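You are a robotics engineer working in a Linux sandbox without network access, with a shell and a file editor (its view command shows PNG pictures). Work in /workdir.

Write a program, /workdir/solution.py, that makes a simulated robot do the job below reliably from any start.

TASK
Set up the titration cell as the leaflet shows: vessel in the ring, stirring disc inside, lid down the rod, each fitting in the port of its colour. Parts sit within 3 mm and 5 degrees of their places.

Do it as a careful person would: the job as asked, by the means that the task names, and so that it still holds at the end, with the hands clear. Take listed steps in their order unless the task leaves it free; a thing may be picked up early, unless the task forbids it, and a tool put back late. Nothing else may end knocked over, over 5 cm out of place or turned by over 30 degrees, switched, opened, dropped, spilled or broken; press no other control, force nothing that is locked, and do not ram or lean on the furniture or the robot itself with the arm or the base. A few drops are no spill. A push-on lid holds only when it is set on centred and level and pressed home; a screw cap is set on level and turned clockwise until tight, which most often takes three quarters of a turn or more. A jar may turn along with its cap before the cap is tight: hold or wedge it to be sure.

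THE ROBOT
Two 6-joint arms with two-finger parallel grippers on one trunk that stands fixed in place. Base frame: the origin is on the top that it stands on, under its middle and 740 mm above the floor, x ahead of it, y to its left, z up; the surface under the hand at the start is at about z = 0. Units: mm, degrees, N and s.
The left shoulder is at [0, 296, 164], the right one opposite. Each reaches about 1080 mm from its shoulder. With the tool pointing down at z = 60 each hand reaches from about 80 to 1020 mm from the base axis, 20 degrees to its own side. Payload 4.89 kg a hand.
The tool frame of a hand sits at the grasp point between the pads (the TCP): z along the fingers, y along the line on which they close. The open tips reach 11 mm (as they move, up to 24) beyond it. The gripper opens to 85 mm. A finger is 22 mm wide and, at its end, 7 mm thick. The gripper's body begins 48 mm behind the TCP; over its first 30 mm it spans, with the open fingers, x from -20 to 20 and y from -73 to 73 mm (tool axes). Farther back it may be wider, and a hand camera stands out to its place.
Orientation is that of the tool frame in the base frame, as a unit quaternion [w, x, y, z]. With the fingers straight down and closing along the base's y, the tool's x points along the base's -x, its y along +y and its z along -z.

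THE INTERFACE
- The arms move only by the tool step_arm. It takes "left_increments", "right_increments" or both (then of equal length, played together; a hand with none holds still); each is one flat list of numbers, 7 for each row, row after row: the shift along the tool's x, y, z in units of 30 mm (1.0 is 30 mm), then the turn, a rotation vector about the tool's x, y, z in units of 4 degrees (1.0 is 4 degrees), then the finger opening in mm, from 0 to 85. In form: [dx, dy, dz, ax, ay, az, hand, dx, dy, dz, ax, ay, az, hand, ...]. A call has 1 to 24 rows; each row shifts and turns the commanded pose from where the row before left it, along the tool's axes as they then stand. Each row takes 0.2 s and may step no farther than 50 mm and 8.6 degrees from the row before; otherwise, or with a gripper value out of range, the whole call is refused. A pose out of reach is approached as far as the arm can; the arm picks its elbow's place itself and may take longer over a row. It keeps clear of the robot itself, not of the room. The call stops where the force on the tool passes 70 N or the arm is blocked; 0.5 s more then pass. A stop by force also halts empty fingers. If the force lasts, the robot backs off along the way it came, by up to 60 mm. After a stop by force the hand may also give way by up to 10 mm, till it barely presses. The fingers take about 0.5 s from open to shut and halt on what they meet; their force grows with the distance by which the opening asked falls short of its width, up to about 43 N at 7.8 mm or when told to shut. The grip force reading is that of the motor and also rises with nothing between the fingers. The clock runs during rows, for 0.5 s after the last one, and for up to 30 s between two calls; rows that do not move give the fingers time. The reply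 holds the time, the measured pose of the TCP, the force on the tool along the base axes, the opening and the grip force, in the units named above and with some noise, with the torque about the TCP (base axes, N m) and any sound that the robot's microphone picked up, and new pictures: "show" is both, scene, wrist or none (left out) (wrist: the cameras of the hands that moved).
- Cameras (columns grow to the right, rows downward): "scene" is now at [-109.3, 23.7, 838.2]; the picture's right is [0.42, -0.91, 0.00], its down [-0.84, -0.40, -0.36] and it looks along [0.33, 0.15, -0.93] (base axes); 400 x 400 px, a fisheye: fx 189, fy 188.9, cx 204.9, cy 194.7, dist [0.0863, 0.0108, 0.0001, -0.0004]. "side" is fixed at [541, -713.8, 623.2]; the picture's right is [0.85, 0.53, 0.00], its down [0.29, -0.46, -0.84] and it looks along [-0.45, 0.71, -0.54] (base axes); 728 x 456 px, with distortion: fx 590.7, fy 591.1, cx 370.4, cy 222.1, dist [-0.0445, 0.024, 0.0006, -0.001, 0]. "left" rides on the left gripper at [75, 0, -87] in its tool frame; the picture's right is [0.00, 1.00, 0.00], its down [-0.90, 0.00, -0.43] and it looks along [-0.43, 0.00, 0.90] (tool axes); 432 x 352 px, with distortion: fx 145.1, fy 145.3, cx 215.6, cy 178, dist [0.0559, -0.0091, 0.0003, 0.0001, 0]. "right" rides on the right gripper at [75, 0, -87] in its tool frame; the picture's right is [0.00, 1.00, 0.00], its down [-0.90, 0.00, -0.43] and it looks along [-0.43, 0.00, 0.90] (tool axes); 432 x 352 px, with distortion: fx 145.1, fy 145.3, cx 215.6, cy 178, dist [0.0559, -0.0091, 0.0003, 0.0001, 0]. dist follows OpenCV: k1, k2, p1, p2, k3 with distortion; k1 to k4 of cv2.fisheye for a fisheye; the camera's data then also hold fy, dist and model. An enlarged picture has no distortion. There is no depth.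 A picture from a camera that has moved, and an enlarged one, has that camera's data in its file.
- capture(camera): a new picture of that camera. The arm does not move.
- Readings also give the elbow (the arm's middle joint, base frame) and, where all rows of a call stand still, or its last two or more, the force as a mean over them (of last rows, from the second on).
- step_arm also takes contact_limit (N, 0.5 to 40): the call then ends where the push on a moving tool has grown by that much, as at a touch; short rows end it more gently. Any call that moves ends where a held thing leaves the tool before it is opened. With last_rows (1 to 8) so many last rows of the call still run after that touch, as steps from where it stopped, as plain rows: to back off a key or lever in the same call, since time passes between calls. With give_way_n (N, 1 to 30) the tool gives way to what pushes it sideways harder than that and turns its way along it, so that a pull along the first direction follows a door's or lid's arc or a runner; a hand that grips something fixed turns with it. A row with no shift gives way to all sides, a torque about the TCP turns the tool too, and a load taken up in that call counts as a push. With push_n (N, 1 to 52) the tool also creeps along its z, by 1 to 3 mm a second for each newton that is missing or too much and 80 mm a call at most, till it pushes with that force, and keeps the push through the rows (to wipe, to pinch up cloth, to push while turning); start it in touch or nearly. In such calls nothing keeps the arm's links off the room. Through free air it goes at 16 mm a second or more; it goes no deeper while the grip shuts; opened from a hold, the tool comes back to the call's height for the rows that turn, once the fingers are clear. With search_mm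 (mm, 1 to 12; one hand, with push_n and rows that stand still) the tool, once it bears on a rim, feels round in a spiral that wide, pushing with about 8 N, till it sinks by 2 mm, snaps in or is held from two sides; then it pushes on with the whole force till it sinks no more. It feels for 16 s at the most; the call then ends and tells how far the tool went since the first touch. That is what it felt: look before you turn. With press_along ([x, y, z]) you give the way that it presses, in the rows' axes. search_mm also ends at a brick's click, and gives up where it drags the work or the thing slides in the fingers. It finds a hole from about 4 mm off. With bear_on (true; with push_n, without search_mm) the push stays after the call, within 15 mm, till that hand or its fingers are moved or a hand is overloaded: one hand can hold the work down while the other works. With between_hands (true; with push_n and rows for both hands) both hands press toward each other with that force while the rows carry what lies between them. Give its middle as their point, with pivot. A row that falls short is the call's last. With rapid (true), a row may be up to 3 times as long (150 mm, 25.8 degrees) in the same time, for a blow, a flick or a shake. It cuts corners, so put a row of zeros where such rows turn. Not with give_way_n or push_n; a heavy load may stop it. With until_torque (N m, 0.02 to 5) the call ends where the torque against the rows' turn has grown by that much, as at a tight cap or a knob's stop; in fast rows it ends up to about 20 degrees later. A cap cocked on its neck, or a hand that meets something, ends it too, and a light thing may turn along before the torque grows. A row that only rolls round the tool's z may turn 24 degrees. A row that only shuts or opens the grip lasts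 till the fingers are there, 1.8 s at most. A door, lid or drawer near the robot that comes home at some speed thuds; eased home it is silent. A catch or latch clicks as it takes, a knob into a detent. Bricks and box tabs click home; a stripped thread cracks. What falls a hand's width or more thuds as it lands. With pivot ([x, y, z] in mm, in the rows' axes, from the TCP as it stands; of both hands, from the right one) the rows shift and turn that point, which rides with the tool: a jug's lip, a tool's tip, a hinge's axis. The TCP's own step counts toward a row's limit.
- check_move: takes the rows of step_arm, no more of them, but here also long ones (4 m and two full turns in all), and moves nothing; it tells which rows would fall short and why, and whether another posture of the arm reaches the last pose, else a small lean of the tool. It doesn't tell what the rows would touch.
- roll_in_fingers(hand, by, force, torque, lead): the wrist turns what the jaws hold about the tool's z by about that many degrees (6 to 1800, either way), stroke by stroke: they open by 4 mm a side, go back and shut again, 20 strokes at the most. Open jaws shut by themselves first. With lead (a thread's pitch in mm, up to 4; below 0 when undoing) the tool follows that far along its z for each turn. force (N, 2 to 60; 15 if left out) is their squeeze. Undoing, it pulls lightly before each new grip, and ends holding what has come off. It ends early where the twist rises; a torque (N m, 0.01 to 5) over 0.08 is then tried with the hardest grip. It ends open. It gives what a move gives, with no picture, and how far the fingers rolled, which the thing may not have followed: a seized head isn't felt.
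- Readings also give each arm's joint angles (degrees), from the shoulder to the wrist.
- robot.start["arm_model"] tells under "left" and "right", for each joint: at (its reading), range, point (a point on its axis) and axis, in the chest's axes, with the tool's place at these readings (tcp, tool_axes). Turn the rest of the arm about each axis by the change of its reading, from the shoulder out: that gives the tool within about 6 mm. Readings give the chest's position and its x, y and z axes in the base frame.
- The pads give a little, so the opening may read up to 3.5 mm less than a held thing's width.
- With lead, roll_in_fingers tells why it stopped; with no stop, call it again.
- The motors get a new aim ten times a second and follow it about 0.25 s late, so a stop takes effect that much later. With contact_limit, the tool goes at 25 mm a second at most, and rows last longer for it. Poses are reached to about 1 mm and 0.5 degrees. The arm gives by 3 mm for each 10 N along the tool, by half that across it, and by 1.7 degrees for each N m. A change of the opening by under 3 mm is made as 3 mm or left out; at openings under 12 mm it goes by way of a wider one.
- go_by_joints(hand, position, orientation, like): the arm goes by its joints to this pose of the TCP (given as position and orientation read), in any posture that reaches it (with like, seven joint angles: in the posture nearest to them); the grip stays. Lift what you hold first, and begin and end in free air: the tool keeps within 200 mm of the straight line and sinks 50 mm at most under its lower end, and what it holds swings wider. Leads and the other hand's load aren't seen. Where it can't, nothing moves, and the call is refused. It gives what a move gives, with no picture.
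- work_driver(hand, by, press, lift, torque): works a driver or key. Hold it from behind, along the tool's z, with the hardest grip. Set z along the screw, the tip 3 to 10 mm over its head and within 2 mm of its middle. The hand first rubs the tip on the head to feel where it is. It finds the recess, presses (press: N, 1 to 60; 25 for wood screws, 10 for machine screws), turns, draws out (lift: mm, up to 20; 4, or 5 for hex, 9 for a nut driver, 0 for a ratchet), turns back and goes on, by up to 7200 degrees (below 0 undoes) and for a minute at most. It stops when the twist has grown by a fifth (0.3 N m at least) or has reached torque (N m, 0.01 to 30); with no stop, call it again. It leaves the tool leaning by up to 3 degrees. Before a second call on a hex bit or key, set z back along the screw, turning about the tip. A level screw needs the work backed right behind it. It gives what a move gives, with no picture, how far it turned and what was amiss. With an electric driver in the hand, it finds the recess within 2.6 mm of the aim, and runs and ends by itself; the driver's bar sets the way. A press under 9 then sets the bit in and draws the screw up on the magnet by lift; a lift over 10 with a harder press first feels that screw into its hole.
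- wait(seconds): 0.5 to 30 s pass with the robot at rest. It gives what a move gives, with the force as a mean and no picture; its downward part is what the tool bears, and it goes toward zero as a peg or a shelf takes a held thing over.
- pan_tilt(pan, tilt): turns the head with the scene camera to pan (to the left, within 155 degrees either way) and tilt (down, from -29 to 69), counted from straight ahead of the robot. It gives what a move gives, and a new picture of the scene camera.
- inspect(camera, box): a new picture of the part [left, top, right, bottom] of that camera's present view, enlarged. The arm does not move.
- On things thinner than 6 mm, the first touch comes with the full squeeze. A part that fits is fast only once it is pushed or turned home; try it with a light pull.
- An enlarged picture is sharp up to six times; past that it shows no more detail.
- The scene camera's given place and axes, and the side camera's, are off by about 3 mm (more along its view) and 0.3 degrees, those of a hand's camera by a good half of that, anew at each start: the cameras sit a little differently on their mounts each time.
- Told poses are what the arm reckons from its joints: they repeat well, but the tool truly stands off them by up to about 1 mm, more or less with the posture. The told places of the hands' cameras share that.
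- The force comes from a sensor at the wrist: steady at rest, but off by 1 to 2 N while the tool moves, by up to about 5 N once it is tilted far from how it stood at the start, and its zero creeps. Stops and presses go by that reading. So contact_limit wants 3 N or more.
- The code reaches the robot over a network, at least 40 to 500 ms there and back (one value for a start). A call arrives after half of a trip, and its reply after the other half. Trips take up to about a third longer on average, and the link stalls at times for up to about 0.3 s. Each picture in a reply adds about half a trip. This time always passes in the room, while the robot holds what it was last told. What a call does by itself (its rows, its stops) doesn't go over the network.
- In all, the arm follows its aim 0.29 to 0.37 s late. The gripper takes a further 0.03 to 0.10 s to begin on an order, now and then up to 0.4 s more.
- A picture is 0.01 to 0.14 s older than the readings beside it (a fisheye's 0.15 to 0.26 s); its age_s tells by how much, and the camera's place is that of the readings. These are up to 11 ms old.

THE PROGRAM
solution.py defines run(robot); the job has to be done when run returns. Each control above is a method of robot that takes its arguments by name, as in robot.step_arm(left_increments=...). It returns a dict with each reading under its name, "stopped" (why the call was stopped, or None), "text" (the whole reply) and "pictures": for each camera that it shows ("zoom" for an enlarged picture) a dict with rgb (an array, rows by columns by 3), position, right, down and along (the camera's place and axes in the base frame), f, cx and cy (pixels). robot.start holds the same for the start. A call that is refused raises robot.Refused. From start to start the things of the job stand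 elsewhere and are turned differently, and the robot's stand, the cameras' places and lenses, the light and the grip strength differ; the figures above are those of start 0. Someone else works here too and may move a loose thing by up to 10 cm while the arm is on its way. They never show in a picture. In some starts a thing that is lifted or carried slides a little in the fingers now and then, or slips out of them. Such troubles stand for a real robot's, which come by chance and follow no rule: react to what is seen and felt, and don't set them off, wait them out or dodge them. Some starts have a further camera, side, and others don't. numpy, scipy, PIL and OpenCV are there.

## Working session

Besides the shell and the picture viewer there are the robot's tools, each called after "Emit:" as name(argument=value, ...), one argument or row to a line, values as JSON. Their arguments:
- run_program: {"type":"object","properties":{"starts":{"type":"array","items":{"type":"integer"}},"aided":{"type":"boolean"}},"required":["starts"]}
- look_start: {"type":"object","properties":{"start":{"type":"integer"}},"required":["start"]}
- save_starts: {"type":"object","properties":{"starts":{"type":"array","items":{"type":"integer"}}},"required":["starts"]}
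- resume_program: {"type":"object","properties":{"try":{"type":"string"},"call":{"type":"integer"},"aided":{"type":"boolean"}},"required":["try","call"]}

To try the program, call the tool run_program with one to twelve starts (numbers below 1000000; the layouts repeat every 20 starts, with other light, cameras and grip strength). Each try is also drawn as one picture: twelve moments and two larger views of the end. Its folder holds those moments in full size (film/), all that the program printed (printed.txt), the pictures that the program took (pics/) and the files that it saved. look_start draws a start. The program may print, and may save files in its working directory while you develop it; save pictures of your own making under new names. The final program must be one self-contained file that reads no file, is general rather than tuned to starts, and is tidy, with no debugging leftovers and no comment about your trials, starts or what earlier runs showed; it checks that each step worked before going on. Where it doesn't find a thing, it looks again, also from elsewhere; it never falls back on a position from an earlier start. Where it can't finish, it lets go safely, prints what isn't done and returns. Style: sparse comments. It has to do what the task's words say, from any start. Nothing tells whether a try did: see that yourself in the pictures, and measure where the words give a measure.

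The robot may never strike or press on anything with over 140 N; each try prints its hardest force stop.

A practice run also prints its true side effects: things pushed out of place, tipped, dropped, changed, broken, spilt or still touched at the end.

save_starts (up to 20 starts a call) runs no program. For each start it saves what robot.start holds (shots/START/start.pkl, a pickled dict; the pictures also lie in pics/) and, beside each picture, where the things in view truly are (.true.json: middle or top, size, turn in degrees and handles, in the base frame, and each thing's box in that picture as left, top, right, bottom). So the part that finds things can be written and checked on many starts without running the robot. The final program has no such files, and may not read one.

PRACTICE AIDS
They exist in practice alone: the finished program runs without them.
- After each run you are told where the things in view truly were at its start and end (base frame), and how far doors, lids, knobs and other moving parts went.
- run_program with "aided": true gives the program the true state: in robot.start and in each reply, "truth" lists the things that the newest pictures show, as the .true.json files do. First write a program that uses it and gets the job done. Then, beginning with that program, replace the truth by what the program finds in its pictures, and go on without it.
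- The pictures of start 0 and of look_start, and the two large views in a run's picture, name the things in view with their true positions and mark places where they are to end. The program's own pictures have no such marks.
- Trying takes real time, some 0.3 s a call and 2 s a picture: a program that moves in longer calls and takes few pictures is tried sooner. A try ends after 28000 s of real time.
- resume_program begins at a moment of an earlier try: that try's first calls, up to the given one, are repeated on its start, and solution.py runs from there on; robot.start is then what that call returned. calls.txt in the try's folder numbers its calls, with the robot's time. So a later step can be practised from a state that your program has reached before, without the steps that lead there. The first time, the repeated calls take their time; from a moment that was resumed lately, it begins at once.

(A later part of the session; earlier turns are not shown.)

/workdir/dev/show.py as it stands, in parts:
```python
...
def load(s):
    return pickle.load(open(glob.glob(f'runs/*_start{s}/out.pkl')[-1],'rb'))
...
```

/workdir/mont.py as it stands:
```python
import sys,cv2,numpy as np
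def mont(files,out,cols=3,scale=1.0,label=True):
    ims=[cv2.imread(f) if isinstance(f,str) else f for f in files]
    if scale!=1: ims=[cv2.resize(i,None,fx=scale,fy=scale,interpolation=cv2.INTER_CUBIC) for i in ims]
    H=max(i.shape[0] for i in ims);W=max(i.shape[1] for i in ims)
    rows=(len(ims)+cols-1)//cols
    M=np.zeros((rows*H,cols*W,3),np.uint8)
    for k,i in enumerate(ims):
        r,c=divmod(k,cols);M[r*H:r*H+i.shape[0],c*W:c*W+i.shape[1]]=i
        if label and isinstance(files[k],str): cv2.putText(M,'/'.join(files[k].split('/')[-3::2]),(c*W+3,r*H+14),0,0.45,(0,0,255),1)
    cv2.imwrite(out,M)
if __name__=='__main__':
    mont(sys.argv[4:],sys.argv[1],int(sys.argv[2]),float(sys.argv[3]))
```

View /workdir/v/a.png

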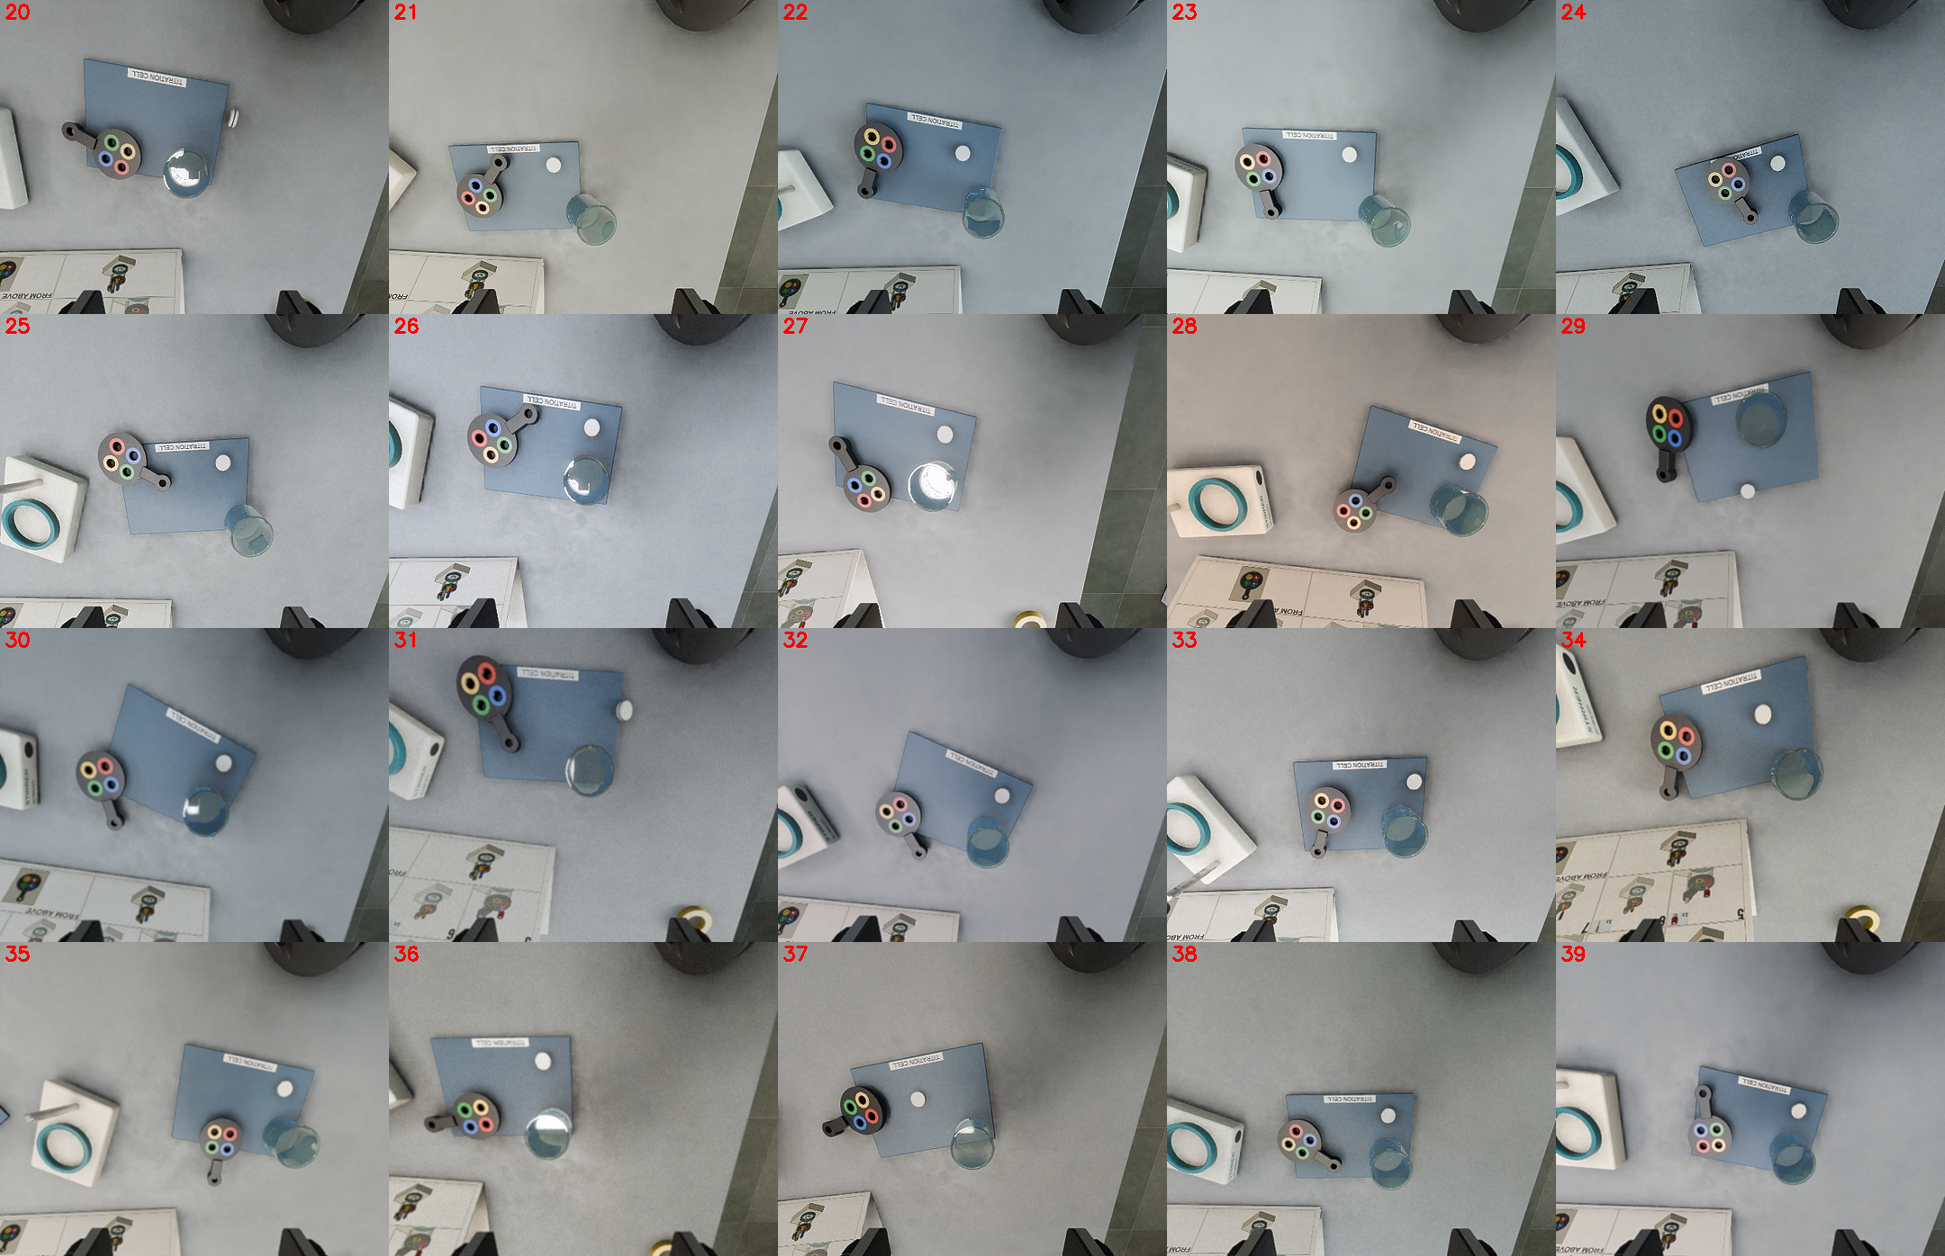

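View /workdir/v/b.png

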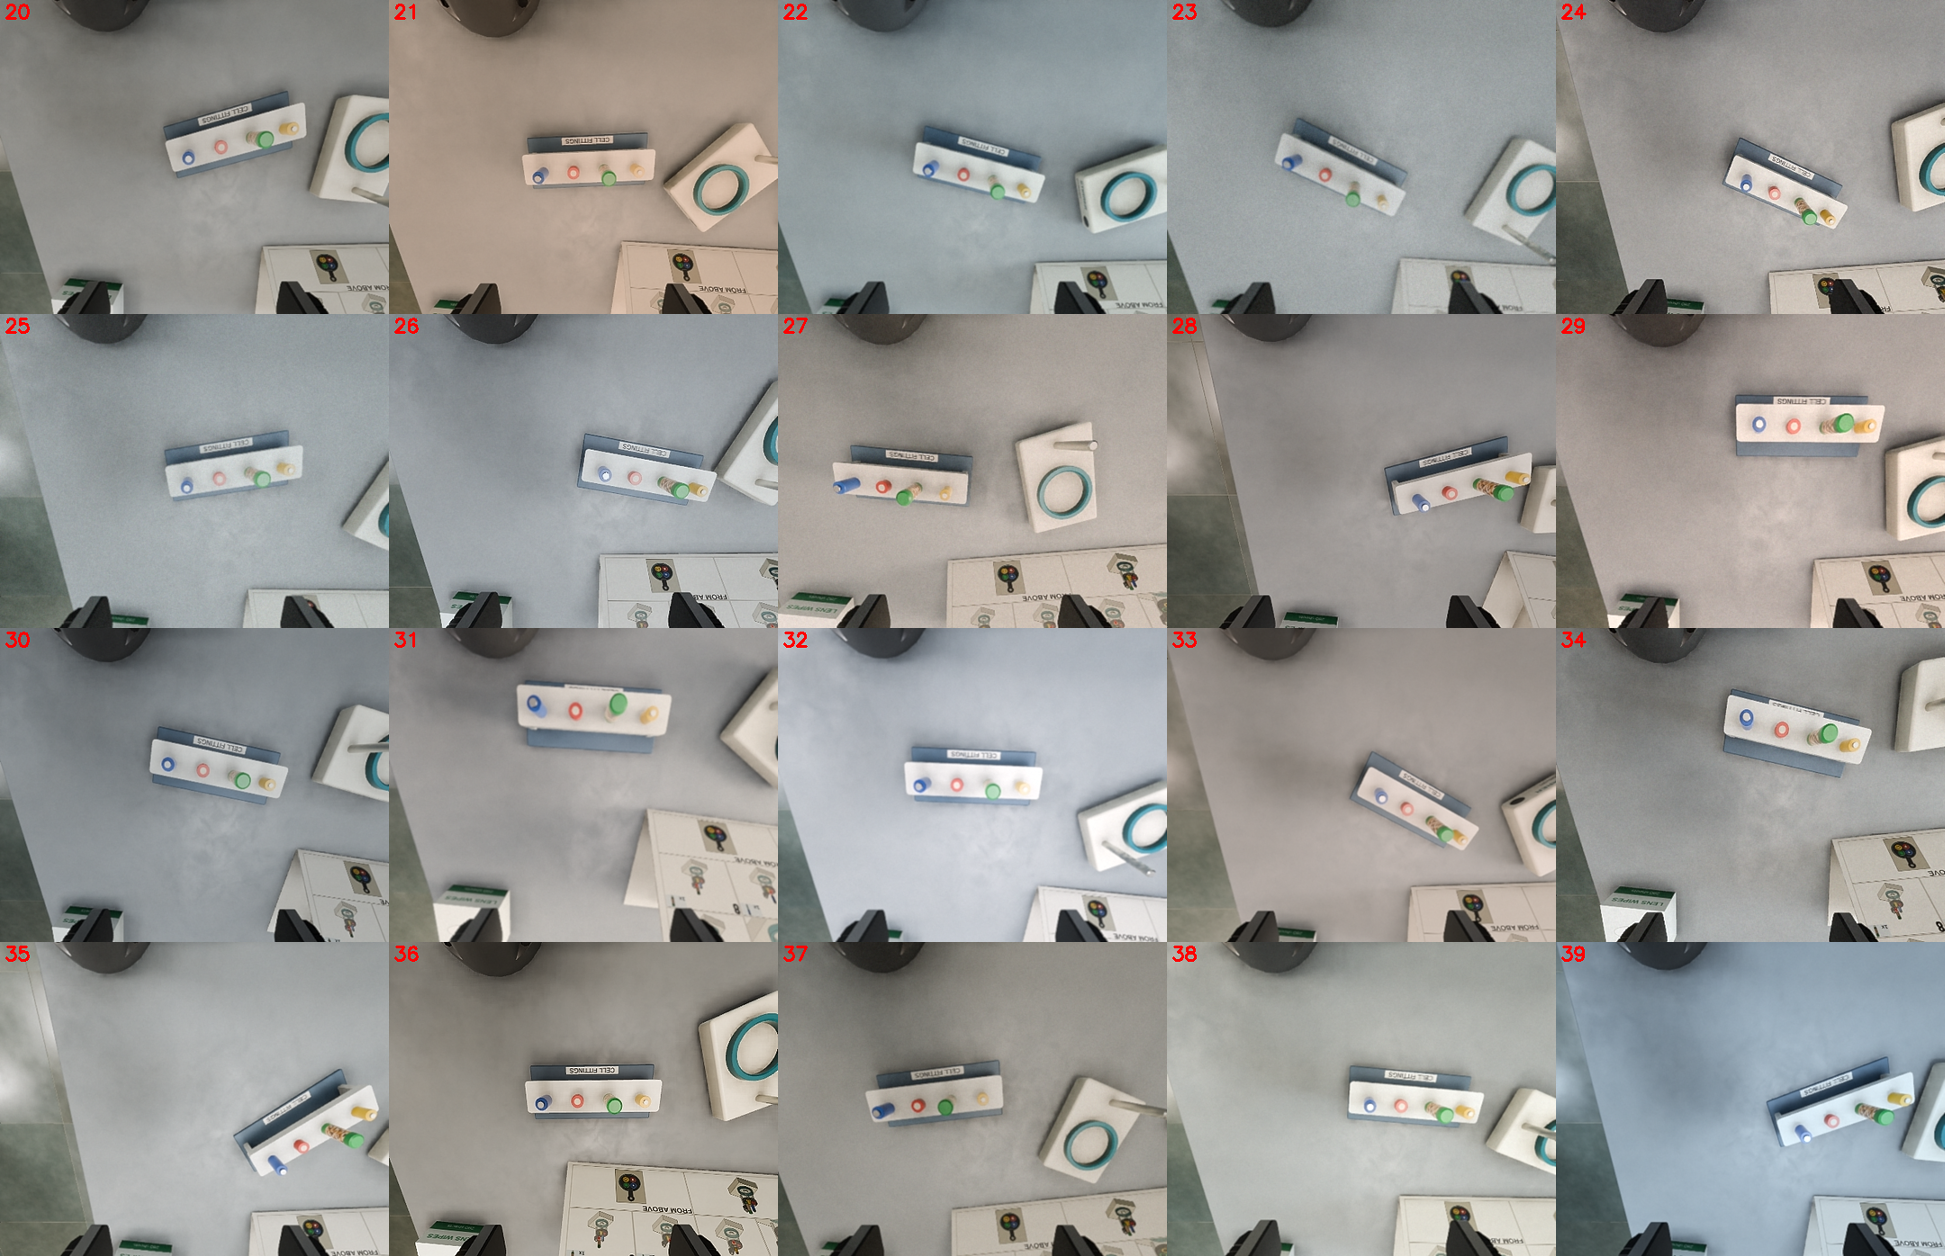

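View /workdir/v/c.png

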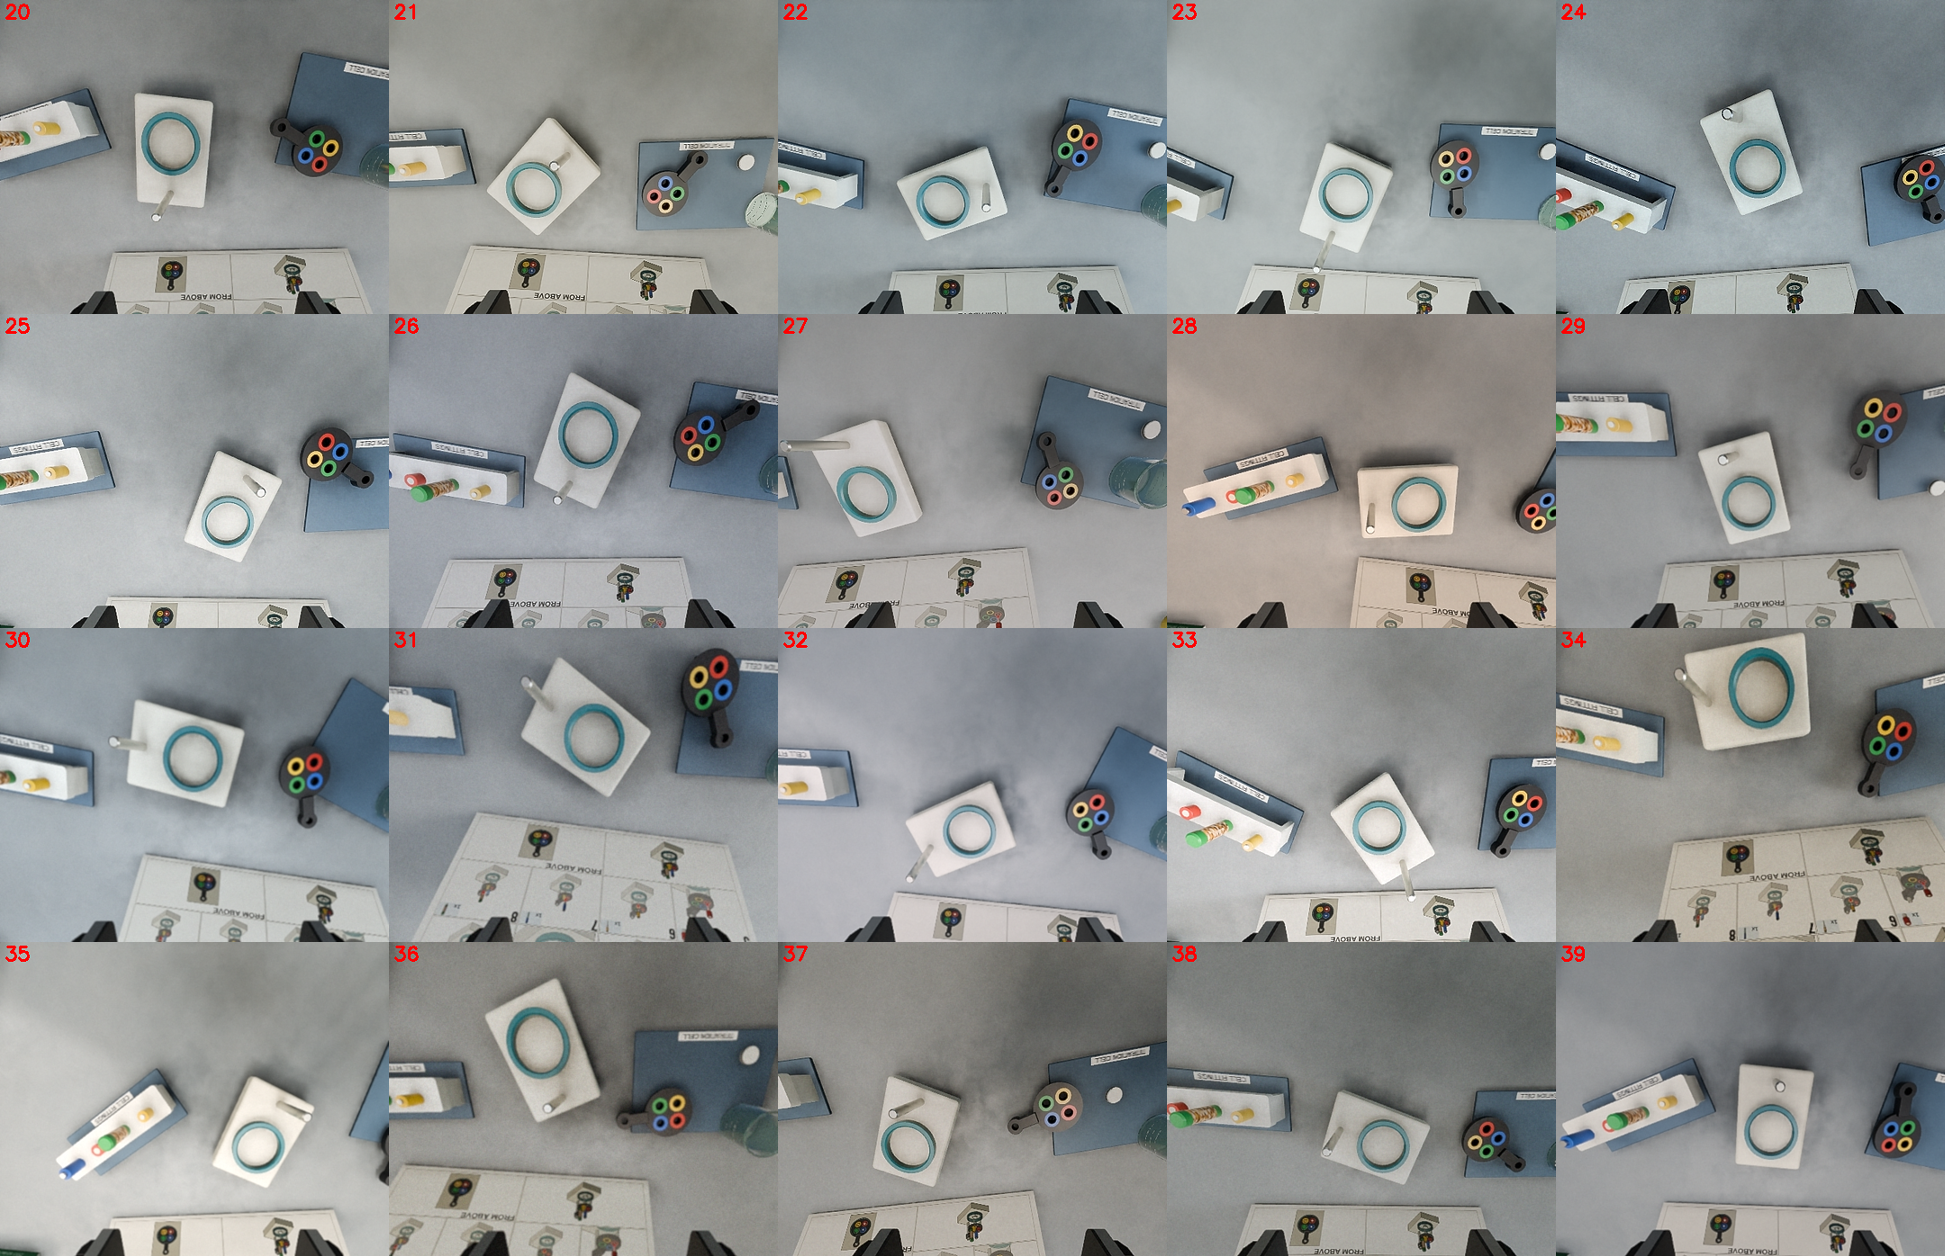

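```bash
cd /workdir && cat > dev/e9.py <<'E'
import numpy as np, cv2, pickle
from scipy.spatial.transform import Rotation as Rot
np.set_printoptions(precision=2, suppress=True, linewidth=160)
def down(yaw):
    return Rot.from_euler('z', yaw, degrees=True).as_matrix() @ np.diag([-1., 1, -1])
def wrap(a): return (a+180)%360-180
T={}
OUT={}
class Arm:
    def __init__(s,robot,side):
        s.r=robot; s.side=side; s.m=1 if side=='left' else -1
        s.read(robot.start); s.ap,s.aR=s.p,s.R; s.o=85
    def read(s,r):
        s.last=r
        s.p=np.array(r[s.side+'_position'],float); w,x,y,z=r[s.side+'_orientation']; s.R=Rot.from_quat([x,y,z,w]).as_matrix()
        s.op=r[s.side+'_opening']; s.F=np.array(r[s.side+'_wrist_force']); s.J=r[s.side+'_joint angles']; s.g=r[s.side+'_gripper_force']; s.tq=np.array(r[s.side+'_ft_torque'])
        t=r.get('truth')
        if t:
            if isinstance(t,dict): t=t['things']
            for x in t: T[x['name']]=x
    def j1(s,p):
        d=p[:2]-[60,420*s.m]
        return -s.m*np.degrees(np.arctan2(d[1],d[0]))-np.degrees(np.arcsin(min(1,133/np.hypot(*d))))
    def go(s,p=None,R=None,o=None,v=45,hold=0,**kw):
        p=s.ap if p is None else np.array(p,float); R=s.aR if R is None else R
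        if o is not None: s.o=o
        z0,z1=s.aR[:,2],R[:,2]; ax=np.cross(z0,z1); n=np.linalg.norm(ax)
        swing=ax/n*np.arctan2(n,z0@z1) if n>1e-9 else ax*0
        M=(Rot.from_rotvec(swing).as_matrix()@s.aR).T@R; tw=np.degrees(np.arctan2(M[1,0],M[0,0]))
        j6=s.J[-1]+s.j1(p)-s.j1(s.ap)-s.m*tw
        if abs(j6)>180: tw+=s.m*360*np.sign(j6)
        n=int(max(1,np.ceil(np.linalg.norm(p-s.ap)/v),np.ceil(np.hypot(tw,np.degrees(np.linalg.norm(swing)))/8.3)))
        rows=[];Rc=s.aR
        for i in range(1,n+1):
            Rn=Rot.from_rotvec(swing*i/n).as_matrix()@s.aR@Rot.from_euler('z',tw*i/n,degrees=True).as_matrix()
            rows.append(list(Rc.T@(p-s.ap)/n/30)+list(Rot.from_matrix(Rc.T@Rn).as_rotvec(degrees=True)/4)+[s.o]); Rc=Rn
        rows+=[[0]*6+[s.o]]*hold
        for k in range(0,len(rows),24):
            r=s.r.step_arm(**{s.side+'_increments':[float(x) for row in rows[k:k+24] for x in row]},**kw); s.read(r)
            if r['stopped']: break
        if r['stopped'] or 'push_n' in kw or 'give_way_n' in kw or np.linalg.norm(s.p-p)>2.5:
            print('   note:',r['stopped'],s.p-p, '|', r['text'].split('\n')[0][:200])
            s.ap,s.aR=s.p,s.R
        else: s.ap,s.aR=p,R
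        return r
    def say(s,t): print(t,'p',s.p,'err',s.p-s.ap,'F',s.F,'tq',s.tq,'op',s.op,'g',s.g,'J6',s.J[-1])
    def shot(s,name,P,rad):
        c=s.p+s.R@[75,0,-87]; A=(s.R@np.array([[0,1,0],[-.903,0,-.43],[-.43,0,.903]]).T).T
        q=A@(np.array(P)-c); u=q[:2]/q[2]*145+[216,177]; r=rad/q[2]*145
        box=[max(0,int(u[0]-r)),max(0,int(u[1]-r)),min(432,int(u[0]+r)),min(352,int(u[1]+r))]
        z=s.r.inspect(camera=s.side,box=box); OUT[name]=(z['pictures']['zoom'],s.side,(s.p,s.R),dict(T))
    def tell(s,*names):
        r=s.r.capture(camera=s.side); t=r['truth']; t=t['things'] if isinstance(t,dict) else t
        for x in t:
            T[x['name']]=x
            if x['name'] in names: print('      ',x['name'],x['centre'],x['yaw'],x['tilt'])
def pickyaw(a,p,y,step=180):
    return min((y+k*step for k in range(360//step)),key=lambda y:abs(wrap(a.j1(np.array(p))+a.m*y)))
def run(robot):
    try: work(robot)
    finally: pickle.dump(OUT,open('out.pkl','wb'))
def work(robot):
    L,Rt=Arm(robot,'left'),Arm(robot,'right')
    c=lambda n:np.array(T[n]['centre'],float)
    for a in (L,Rt): a.go([a.p[0],a.p[1],330])
    Rt.go([330,-330,330],down(0)); L.go([330,270,330],down(0)); L.tell(); Rt.tell()
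    L.go([330,0,330]);L.tell()
    sy=T['titration stand']['yaw']; u=np.array([-np.sin(np.radians(sy)),np.cos(np.radians(sy)),0]); ring=c('titration stand')-15*u; ring[2]=0
    Z=np.array([0,0,1.])
    yv=pickyaw(L,ring,sy+90)
    v=c('titration vessel'); v[2]=0
    L.go(v+Z*200,down(0)); L.go(v+Z*74,v=30); L.go(o=0,hold=3); L.say('vessel')
    L.go(v+Z*260); L.shot('vessel_in',L.p-Z*25,70); L.go(ring+Z*260,down(yv)); L.go(ring+Z*145,hold=2); L.say('hover'); L.shot('vessel_hover',ring+Z*80,80)
    L.go(ring+Z*108,v=4,contact_limit=5); L.say('down')
    L.go(hold=3,push_n=8,search_mm=3); L.say('search'); print(L.last['text'][:600])
    L.go(o=85,hold=3); L.go(ring+Z*230); L.tell('titration vessel','titration stand'); L.shot('vessel_done',ring+Z*85,80)
    d=c('stirring disc'); d[2]=0
    L.go(d+Z*230,down(0),o=40); L.go(d+Z*35,v=30); L.go(o=0,hold=3); L.say('disc'); L.go(d+Z*230); L.go(ring+Z*230,down(yv)); L.go(ring+Z*170); L.shot('disc_hover',ring+Z*120,70); L.go(ring+Z*124,v=10); L.go(o=25.5,hold=3); L.say('rel')
    L.go(ring+Z*200,v=15); L.tell('stirring disc','titration vessel'); L.shot('disc_done',ring+Z*85,80)
    ly=T['cell lid']['yaw']; ul=np.array([-np.sin(np.radians(ly)),np.cos(np.radians(ly)),0]); l=c('cell lid')-21.5*ul; l[2]=0
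    yl=ly+(yv-sy)
    L.go(l+Z*230,down(yl),o=85); L.go(l+Z*31,v=30); L.go(o=0,hold=3); L.say('lid'); L.go(l+Z*240); L.shot('lid_in',L.p-Z*5,100); L.go(ring+Z*240,down(yv)); L.go(ring+Z*185,hold=2); L.say('hover');L.shot('lid_hover',ring+Z*150,100)
    for z in (175,170,165,160,155,150,146,143,140):
        r=L.go(ring+Z*z,v=3,contact_limit=4,hold=2); L.say('down')
        if r['stopped']: break
    L.tell('cell lid','titration stand'); L.shot('lid_down',ring+Z*140,100)
    L.go(hold=3,push_n=8); L.say('push'); print(L.last['text'][:600]); L.tell('cell lid','titration stand')
    L.go(o=85,hold=3); L.go(ring+Z*260); L.tell('cell lid','titration vessel','titration stand'); L.shot('lid_done',ring+Z*130,90)
    L.go([330,330,330],down(0))
    ly=T['cell lid']['yaw']; ul=np.array([-np.sin(np.radians(ly)),np.cos(np.radians(ly)),0]); xl=np.cross(ul,Z)
    a=Rt
    for name,(sx,sy_),tip,shank in (('septum plug',(-1,-1),3,14),('dosing tip',(1,-1),10,58),('platinum electrode',(-1,1),23,61),('drying tube',(1,1),46,16)):
        f=c(name); f[2]=0; port=ring+12.5*(sx*xl+sy_*ul)
        a.go(f+Z*260,down(pickyaw(a,f,T[name]['yaw'])),o=35); a.go(f+Z*(74+tip+24),v=30); a.go(o=0,hold=3); a.say(name)
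        a.go(f+Z*(74+tip+24+shank+10),v=15); a.go(f+Z*320); a.go(port+Z*320,down(pickyaw(a,port,ly)))
        z0=138+tip+24
        a.go(port+Z*(z0+shank+8),hold=2); a.say('hover'); a.shot(name+'_hover',port+Z*(138+shank/2+15),60)
        r=a.go(port+Z*(z0-3),v=4,contact_limit=4); a.say('down'); print('   left',a.p[2]-z0)
        a.go(hold=3,push_n=10,search_mm=3); a.say('search'); print(a.last['text'][:600]); print('   left',a.p[2]-z0); a.tell(name)
        a.go(hold=5,push_n=25); a.say('push'); print('   left',a.p[2]-z0); a.tell(name)
        a.go(o=26,hold=3); a.go(port+Z*290); a.tell(name,'cell lid','titration stand'); a.shot(name+'_done',ring+Z*160,70)
E
cp dev/e9.py solution.py
```

```text
(no output)
```

Emit:
run_program(
  starts=[18],
  aided=true,
)

```text
start 18: the program ran to its end; ended at 237 s after 128 calls; force stops 0; side effects: none; picture: runs/015_start18/film.png
truly, at the start (base frame, mm): titration stand middle [348.0, -4.0, 80.0], turned 160.0 degrees; titration vessel middle [378.0, 312.0, 48.0], turned -89.0 degrees; stirring disc middle [312.0, 312.0, 13.0], turned -89.0 degrees; cell lid middle [363.0, 188.0, 22.0], turned -35.0 degrees; septum plug middle [297.0, -250.0, 76.0], turned -95.0 degrees; dosing tip middle [303.0, -166.0, 61.0], turned -95.0 degrees; platinum electrode middle [293.0, -291.0, 69.0], turned -95.0 degrees; drying tube middle [300.0, -208.0, 102.0], turned -95.0 degrees; titration cell leaflet middle [573.0, -20.0, 133.0], turned -91.0 degrees; cell parts holder middle [350.0, 252.0, 4.0], turned -89.0 degrees; fitting holder middle [294.0, -228.0, 37.0], turned -95.0 degrees; lens wipe box middle [640.0, -510.0, 35.0], turned -97.0 degrees
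truly, at the end (base frame, mm): titration stand middle [349.0, -4.0, 80.0], turned 160.0 degrees; titration vessel middle [354.0, 10.0, 86.0], turned 161.0 degrees; stirring disc middle [354.0, 11.0, 55.0], turned 162.0 degrees; cell lid middle [346.0, -11.0, 133.0], turned 160.0 degrees; septum plug middle [369.0, 17.0, 142.0], turned -178.0 degrees; dosing tip middle [346.0, 25.0, 125.0], turned 173.0 degrees; platinum electrode middle [361.0, -7.0, 133.0], turned 150.0 degrees; drying tube middle [337.0, 2.0, 166.0], turned 152.0 degrees; titration cell leaflet middle [573.0, -20.0, 133.0], turned -91.0 degrees; cell parts holder middle [350.0, 252.0, 4.0], turned -89.0 degrees; fitting holder middle [294.0, -228.0, 37.0], turned -94.0 degrees
5, 0.0]
right_wrist_force: [-0.9, 1.1, 2.8]
right_mean force: [-0.73, 0.27, 5.36]
right_ft_torque: [-0.13, -0.14, 0.0]
right_opening: 14.7
right_gripper_force: 39.7
right_joint angles: 
   left 0.5999999999999943
       platinum electrode [361.0, -7.0, 133.0] 150.0 0
   note: None [ 0.4  0.  -0.1] | time: 191.3
push p [362.5  -6.9 185.5] err [0. 0. 0.] F [-4.7 -3.1 26.1] tq [-0.25  0.14  0.02] op 14.7 g 39.3 J6 58.3
   left 0.5
       platinum electrode [361.0, -7.0, 132.0] 150.0 0
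   note: None [-0.6  -0.07 -9.8 ] | time: 195.4
       titration stand [348.0, -4.0, 80.0] 160.0 0
       cell lid [347.0, -10.0, 133.0] 160.0 0
       platinum electrode [361.0, -7.0, 133.0] 150.0 0
drying tube p [ 298.6 -208.6  144.6] err [-0.4 -0.6  0.6] F [-0.5  0.7  1. ] tq [-0.12 -0.08  0.  ] op 16.8 g 39.6 J6 -69.5
hover p [337.5   2.8 232.3] err [0.39 0.18 0.3 ] F [-0.7  0.7  0.8] tq [-0.1  -0.08  0.  ] op 16.4 g 40.0 J6 61.4
   note: stopped in row 7 (right hand): the force on the tool changed by as much as was asked; the commanded pose now lies on the row's line, as far along as the tool got [0.59 0.38 2.7 ] | time: 212.7
down p [337.7   3.  207.7] err [0. 0. 0.] F [-0.8  0.3  1.2] tq [-0.07 -0.12  0.  ] op 16.4 g 39.9 J6 61.4
   left -0.30000000000001137
   note: None [-2.4 -0.6 -0.2] | time: 230.1
search p [335.3   2.4 207.5] err [0. 0. 0.] F [ 2.5 -0.6  5.8] tq [-0.18 -0.33  0.02] op 16.4 g 39.8 J6 62.2
time: 230.1
left_position: [330.3, 329.6, 328.1]
left_orientation: [0.002, 0.003, 1.0, -0.001]
left_wrist_force: [0.0, 0.2, 0.4]
left_mean force: [0.06, 0.2, 0.46]
left_ft_torque: [-0.02, -0.02, 0.02]
left_opening: 85.0
left_gripper_force: 0.2
left_joint angles: [-9.7, -34.0, 0.0, 116.1, 82.2, 89.9, -10.0]
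left_elbow: [-172.8, 373.0, 515.9]
right_position: [335.3, 2.4, 207.5]
right_orientation: [0.004, 0.179, 0.984, 0.0]
right_wrist_force: [2.5, -0.6, 5.8]
right_mean force: [-1.11, -0.77, 8.15]
right_ft_torque: [-0.18, -0.33, 0.02]
right_opening: 16.4
right_gripper_force: 39.8
right_joint angl
   left -0.5
       drying tube [336.0, 2.0, 166.0] 152.0 0
   note: None [ 0.1  0.4 -0.1] | time: 232.3
push p [335.4   2.8 207.4] err [0. 0. 0.] F [ 0.5 -2.3 24.5] tq [-0.23 -0.08 -0.01] op 16.4 g 39.6 J6 61.7
   left -0.5999999999999943
       drying tube [336.0, 3.0, 166.0] 153.0 0
   note: None [ -0.51   0.08 -10.7 ] | time: 236.2
       titration stand [349.0, -4.0, 80.0] 160.0 0
       cell lid [346.0, -11.0, 133.0] 160.0 0
       drying tube [337.0, 2.0, 166.0] 152.0 0
```

```bash
cd /workdir && grep -v -E "^(left_|right_|time|chest|head)" runs/015_start18/printed.txt | cut -c1-230; python3 - <<'E'
import sys,pickle; sys.path.insert(0,'.')
from mont import mont
o=pickle.load(open('runs/015_start18/out.pkl','rb'))
print(list(o)); mont([o[k][0]['rgb'][...,::-1] for k in o],'v/a.png',5,0.9)
E
```

```text
vessel p [377.8 312.5  75.2] err [-0.2  0.5  1.2] F [-0.3  0.1  0.3] tq [-0.01 -0.02  0.03] op 59.8 g 39.3 J6 -4.8
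hover p [352.6  10.6 145.3] err [-0.53  0.5   0.3 ] F [ 0.2 -0.1 -0.8] tq [0.03 0.04 0.02] op 59.8 g 39.7 J6 -71.1
   note: stopped in row 10 (left hand): the force on the tool changed by as much as was asked; the commanded pose now lies on the row's line, as far along as the tool got [-0.13  0.    5.2 ] | time: 24.6
down p [353.   10.1 113.2] err [0. 0. 0.] F [ 0.4 -0.3  1.7] tq [0.01 0.03 0.03] op 59.8 g 39.7 J6 -71.0
   note: stopped in row 4 (left hand): it sank and bears again, or is held from two sides; the commanded pose is now the measured one [-2.  -1.8  0.2] | time: 30.1
search p [351.    8.3 113.4] err [0. 0. 0.] F [1.3 0.3 1.2] tq [-0.02 -0.03  0.01] op 59.8 g 39.3 J6 -69.2
       titration stand [348.0, -4.0, 80.0] 160.0 0
       titration vessel [353.0, 9.0, 86.0] 160.0 0
disc p [311.6 312.1  34.8] err [-0.4  0.1 -0.2] F [0.2 0.3 0.6] tq [-0.02 -0.01  0.03] op 22.0 g 40.3 J6 -6.0
rel p [353.2   9.8 123.8] err [ 0.07 -0.3  -0.2 ] F [0.  0.1 0.8] tq [-0.01  0.01  0.04] op 25.2 g 0.1 J6 -71.1
       titration vessel [353.0, 9.0, 86.0] 160.0 0
       stirring disc [353.0, 10.0, 55.0] 161.0 0
lid p [349.9 170.3  30.8] err [-0.77 -0.09 -0.2 ] F [0.1 0.4 0.3] tq [-0.02  0.    0.02] op 70.0 g 39.1 J6 74.9
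hover p [352.9   9.9 185.2] err [-0.23 -0.2   0.2 ] F [ 0.1  0.3 -0.5] tq [-0.02  0.01  0.02] op 70.0 g 39.7 J6 -70.9
down p [352.7  10.2 174.9] err [-0.43  0.1  -0.1 ] F [ 0.1  0.2 -0.5] tq [-0.01  0.02  0.03] op 70.0 g 39.4 J6 -70.9
down p [352.9  10.2 169.7] err [-0.23  0.1  -0.3 ] F [ 0.   0.1 -0.6] tq [ 0.01 -0.02  0.03] op 70.0 g 39.2 J6 -70.9
down p [352.9  10.1 165.2] err [-0.23  0.    0.2 ] F [ 0.1  0.2 -0.5] tq [0.   0.01 0.03] op 70.0 g 39.7 J6 -70.9
down p [353.1  10.  160. ] err [-0.03 -0.1   0.  ] F [ 0.1  0.3 -0.2] tq [-0.03 -0.01  0.02] op 70.0 g 39.7 J6 -70.9
down p [352.9  10.3 155. ] err [-0.23  0.2   0.  ] F [ 0.  -0.1 -0.3] tq [ 0.04 -0.01  0.02] op 70.0 g 39.5 J6 -70.9
down p [353.1  10.  150.1] err [-0.03 -0.1   0.1 ] F [ 0.   0.2 -0.1] tq [0.01 0.   0.02] op 70.0 g 39.6 J6 -71.0
down p [353.1  10.2 146. ] err [-0.03  0.1   0.  ] F [-0.1  0.1 -0.5] tq [ 0.01 -0.02  0.02] op 70.0 g 39.5 J6 -70.9
down p [353.2  10.3 142.7] err [ 0.07  0.2  -0.3 ] F [ 0.   0.3 -0.7] tq [-0.01  0.    0.03] op 70.0 g 39.3 J6 -70.9
   note: stopped in row 2 (left hand): the force on the tool changed by as much as was asked; the commanded pose now lies on the row's line, as far along as the tool got [-0.03  0.    2.2 ] | time: 85.3
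down p [353.1  10.1 142.2] err [0. 0. 0.] F [0.1 0.  0.8] tq [0.02 0.01 0.03] op 70.0 g 38.8 J6 -70.9
       titration stand [348.0, -4.0, 80.0] 160.0 0
       cell lid [346.0, -11.0, 133.0] 160.0 0
   note: None [ 0.1 -0.1 -0.1] | time: 87.2
push p [353.2  10.  142.1] err [0. 0. 0.] F [-0.4  0.8  5.6] tq [0.13 0.14 0.03] op 70.0 g 39.8 J6 -70.9
       titration stand [348.0, -4.0, 80.0] 160.0 0
       cell lid [346.0, -11.0, 133.0] 160.0 0
   note: None [-0.43  0.9  -2.5 ] | time: 90.9
       titration stand [348.0, -4.0, 80.0] 160.0 0
       titration vessel [353.0, 9.0, 86.0] 160.0 0
       cell lid [346.0, -11.0, 133.0] 160.0 0
septum plug p [ 296.8 -250.2  100.1] err [-0.2 -0.2 -0.9] F [-0.8  0.8  0.6] tq [-0.12 -0.09  0.  ] op 16.1 g 39.8 J6 -76.5
hover p [368.9  17.6 186. ] err [-0.25  0.03 -1.  ] F [-0.5  0.5  1.2] tq [-0.07 -0.06  0.  ] op 15.7 g 39.7 J6 60.4
   note: stopped in row 5 (right hand): the force on the tool changed by as much as was asked; the commanded pose now lies on the row's line, as far along as the tool got [ 0.15  0.13 13.9 ] | time: 111.5
down p [369.3  17.7 175.9] err [0. 0. 0.] F [-0.4 -0.1  1.8] tq [-0.05 -0.04  0.01] op 15.7 g 40.0 J6 60.4
   left 10.900000000000006
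   note: stopped in row 4 (right hand): it sank and bears again, or is held from two sides; the commanded pose is now the measured one [-0.1 -3.3 -3.8] | time: 123.0
search p [369.2  14.4 172.1] err [0. 0. 0.] F [ 0.9  3.3 -0.8] tq [-0.01 -0.08 -0.02] op 15.7 g 39.9 J6 60.4
   left 7.099999999999994
       septum plug [370.0, 15.0, 148.0] -179.0 1
   note: None [ 1.2  0.7 -5.9] | time: 125.2
push p [370.4  15.1 166.2] err [0. 0. 0.] F [-2.4  0.7 20.2] tq [-0.09  0.    0.  ] op 15.7 g 39.5 J6 60.3
   left 1.1999999999999886
       septum plug [371.0, 15.0, 142.0] -179.0 2
   note: None [-0.25  0.03 -8.5 ] | time: 128.9
       titration stand [348.0, -4.0, 80.0] 160.0 0
       cell lid [346.0, -12.0, 133.0] 159.0 0
       septum plug [370.0, 15.0, 142.0] -179.0 2
dosing tip p [ 302.2 -166.4  109.6] err [-0.8 -0.4  1.6] F [-1.1  1.1  1.8] tq [-0.12 -0.14  0.02] op 14.0 g 39.9 J6 -61.1
hover p [345.8  25.5 238.9] err [ 0.14 -0.62  0.9 ] F [-0.5  0.1  1. ] tq [-0.03 -0.06  0.01] op 13.6 g 39.6 J6 62.6
   note: stopped in row 18 (right hand): the force on the tool changed by as much as was asked; the commanded pose now lies on the row's line, as far along as the tool got [ 0.34 -0.72  4.5 ] | time: 149.6
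down p [346.   25.4 173.5] err [0. 0. 0.] F [-0.5  0.   1.4] tq [-0.05 -0.07  0.01] op 13.6 g 39.9 J6 62.6
   left 1.5
   note: stopped in row 4 (right hand): it sank and bears again, or is held from two sides; the commanded pose is now the measured one [-0.1 -1.7 -0.1] | time: 157.0
search p [345.9  23.7 173.4] err [0. 0. 0.] F [-0.1  2.8  0.5] tq [ 0.02 -0.04 -0.02] op 13.6 g 39.6 J6 63.0
   left 1.4000000000000057
       dosing tip [347.0, 24.0, 125.0] 172.0 1
   note: None [ 0.8  0.5 -0.1] | time: 159.2
push p [346.7  24.2 173.3] err [0. 0. 0.] F [-4.1 -0.1 24.1] tq [-0.23  0.14 -0.03] op 13.6 g 39.5 J6 63.1
   left 1.3000000000000114
       dosing tip [347.0, 24.0, 125.0] 172.0 1
   note: None [ -0.16  -1.22 -10.5 ] | time: 163.3
       titration stand [348.0, -4.0, 80.0] 160.0 0
       cell lid [347.0, -12.0, 133.0] 159.0 0
       dosing tip [347.0, 24.0, 125.0] 172.0 1
platinum electrode p [ 293.9 -290.6  121.8] err [0.9 0.4 0.8] F [-0.6  0.5  1.2] tq [-0.07 -0.07  0.01] op 14.7 g 39.7 J6 -87.0
hover p [361.1  -4.9 254.4] err [0.5  1.03 0.4 ] F [-0.9  0.9  0.3] tq [-0.13 -0.13  0.01] op 14.7 g 40.1 J6 58.7
   note: stopped in row 6 (right hand): the force on the tool changed by as much as was asked; the commanded pose now lies on the row's line, as far along as the tool got [ 0.8   0.83 59.5 ] | time: 180.9
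down p [361.4  -5.1 241.5] err [0. 0. 0.] F [-0.4  0.8  2. ] tq [-0.13 -0.02  0.  ] op 14.7 g 40.0 J6 58.7
   left 56.5
   note: stopped in row 4 (right hand): it sank and bears again, or is held from two sides; the commanded pose is now the measured one [  0.7  -1.8 -55.9] | time: 189.1
search p [362.1  -6.9 185.6] err [0. 0. 0.] F [-0.9  1.1  2.8] tq [-0.13 -0.14  0.  ] op 14.7 g 39.7 J6 58.4
   left 0.5999999999999943
       platinum electrode [361.0, -7.0, 133.0] 150.0 0
   note: None [ 0.4  0.  -0.1] | time: 191.3
push p [362.5  -6.9 185.5] err [0. 0. 0.] F [-4.7 -3.1 26.1] tq [-0.25  0.14  0.02] op 14.7 g 39.3 J6 58.3
   left 0.5
       platinum electrode [361.0, -7.0, 132.0] 150.0 0
   note: None [-0.6  -0.07 -9.8 ] | time: 195.4
       titration stand [348.0, -4.0, 80.0] 160.0 0
       cell lid [347.0, -10.0, 133.0] 160.0 0
       platinum electrode [361.0, -7.0, 133.0] 150.0 0
drying tube p [ 298.6 -208.6  144.6] err [-0.4 -0.6  0.6] F [-0.5  0.7  1. ] tq [-0.12 -0.08  0.  ] op 16.8 g 39.6 J6 -69.5
hover p [337.5   2.8 232.3] err [0.39 0.18 0.3 ] F [-0.7  0.7  0.8] tq [-0.1  -0.08  0.  ] op 16.4 g 40.0 J6 61.4
   note: stopped in row 7 (right hand): the force on the tool changed by as much as was asked; the commanded pose now lies on the row's line, as far along as the tool got [0.59 0.38 2.7 ] | time: 212.7
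down p [337.7   3.  207.7] err [0. 0. 0.] F [-0.8  0.3  1.2] tq [-0.07 -0.12  0.  ] op 16.4 g 39.9 J6 61.4
   left -0.30000000000001137
   note: None [-2.4 -0.6 -0.2] | time: 230.1
search p [335.3   2.4 207.5] err [0. 0. 0.] F [ 2.5 -0.6  5.8] tq [-0.18 -0.33  0.02] op 16.4 g 39.8 J6 62.2
   left -0.5
       drying tube [336.0, 2.0, 166.0] 152.0 0
   note: None [ 0.1  0.4 -0.1] | time: 232.3
push p [335.4   2.8 207.4] err [0. 0. 0.] F [ 0.5 -2.3 24.5] tq [-0.23 -0.08 -0.01] op 16.4 g 39.6 J6 61.7
   left -0.5999999999999943
       drying tube [336.0, 3.0, 166.0] 153.0 0
   note: None [ -0.51   0.08 -10.7 ] | time: 236.2
       titration stand [349.0, -4.0, 80.0] 160.0 0
       cell lid [346.0, -11.0, 133.0] 160.0 0
       drying tube [337.0, 2.0, 166.0] 152.0 0
['vessel_in', 'vessel_hover', 'vessel_done', 'disc_hover', 'disc_done', 'lid_in', 'lid_hover', 'lid_down', 'lid_done', 'septum plug_hover', 'septum plug_done', 'dosing tip_hover', 'dosing tip_done', 'platinum electrode_hover', 'platinum electrode_done', 'drying tube_hover', 'drying tube_done']
```

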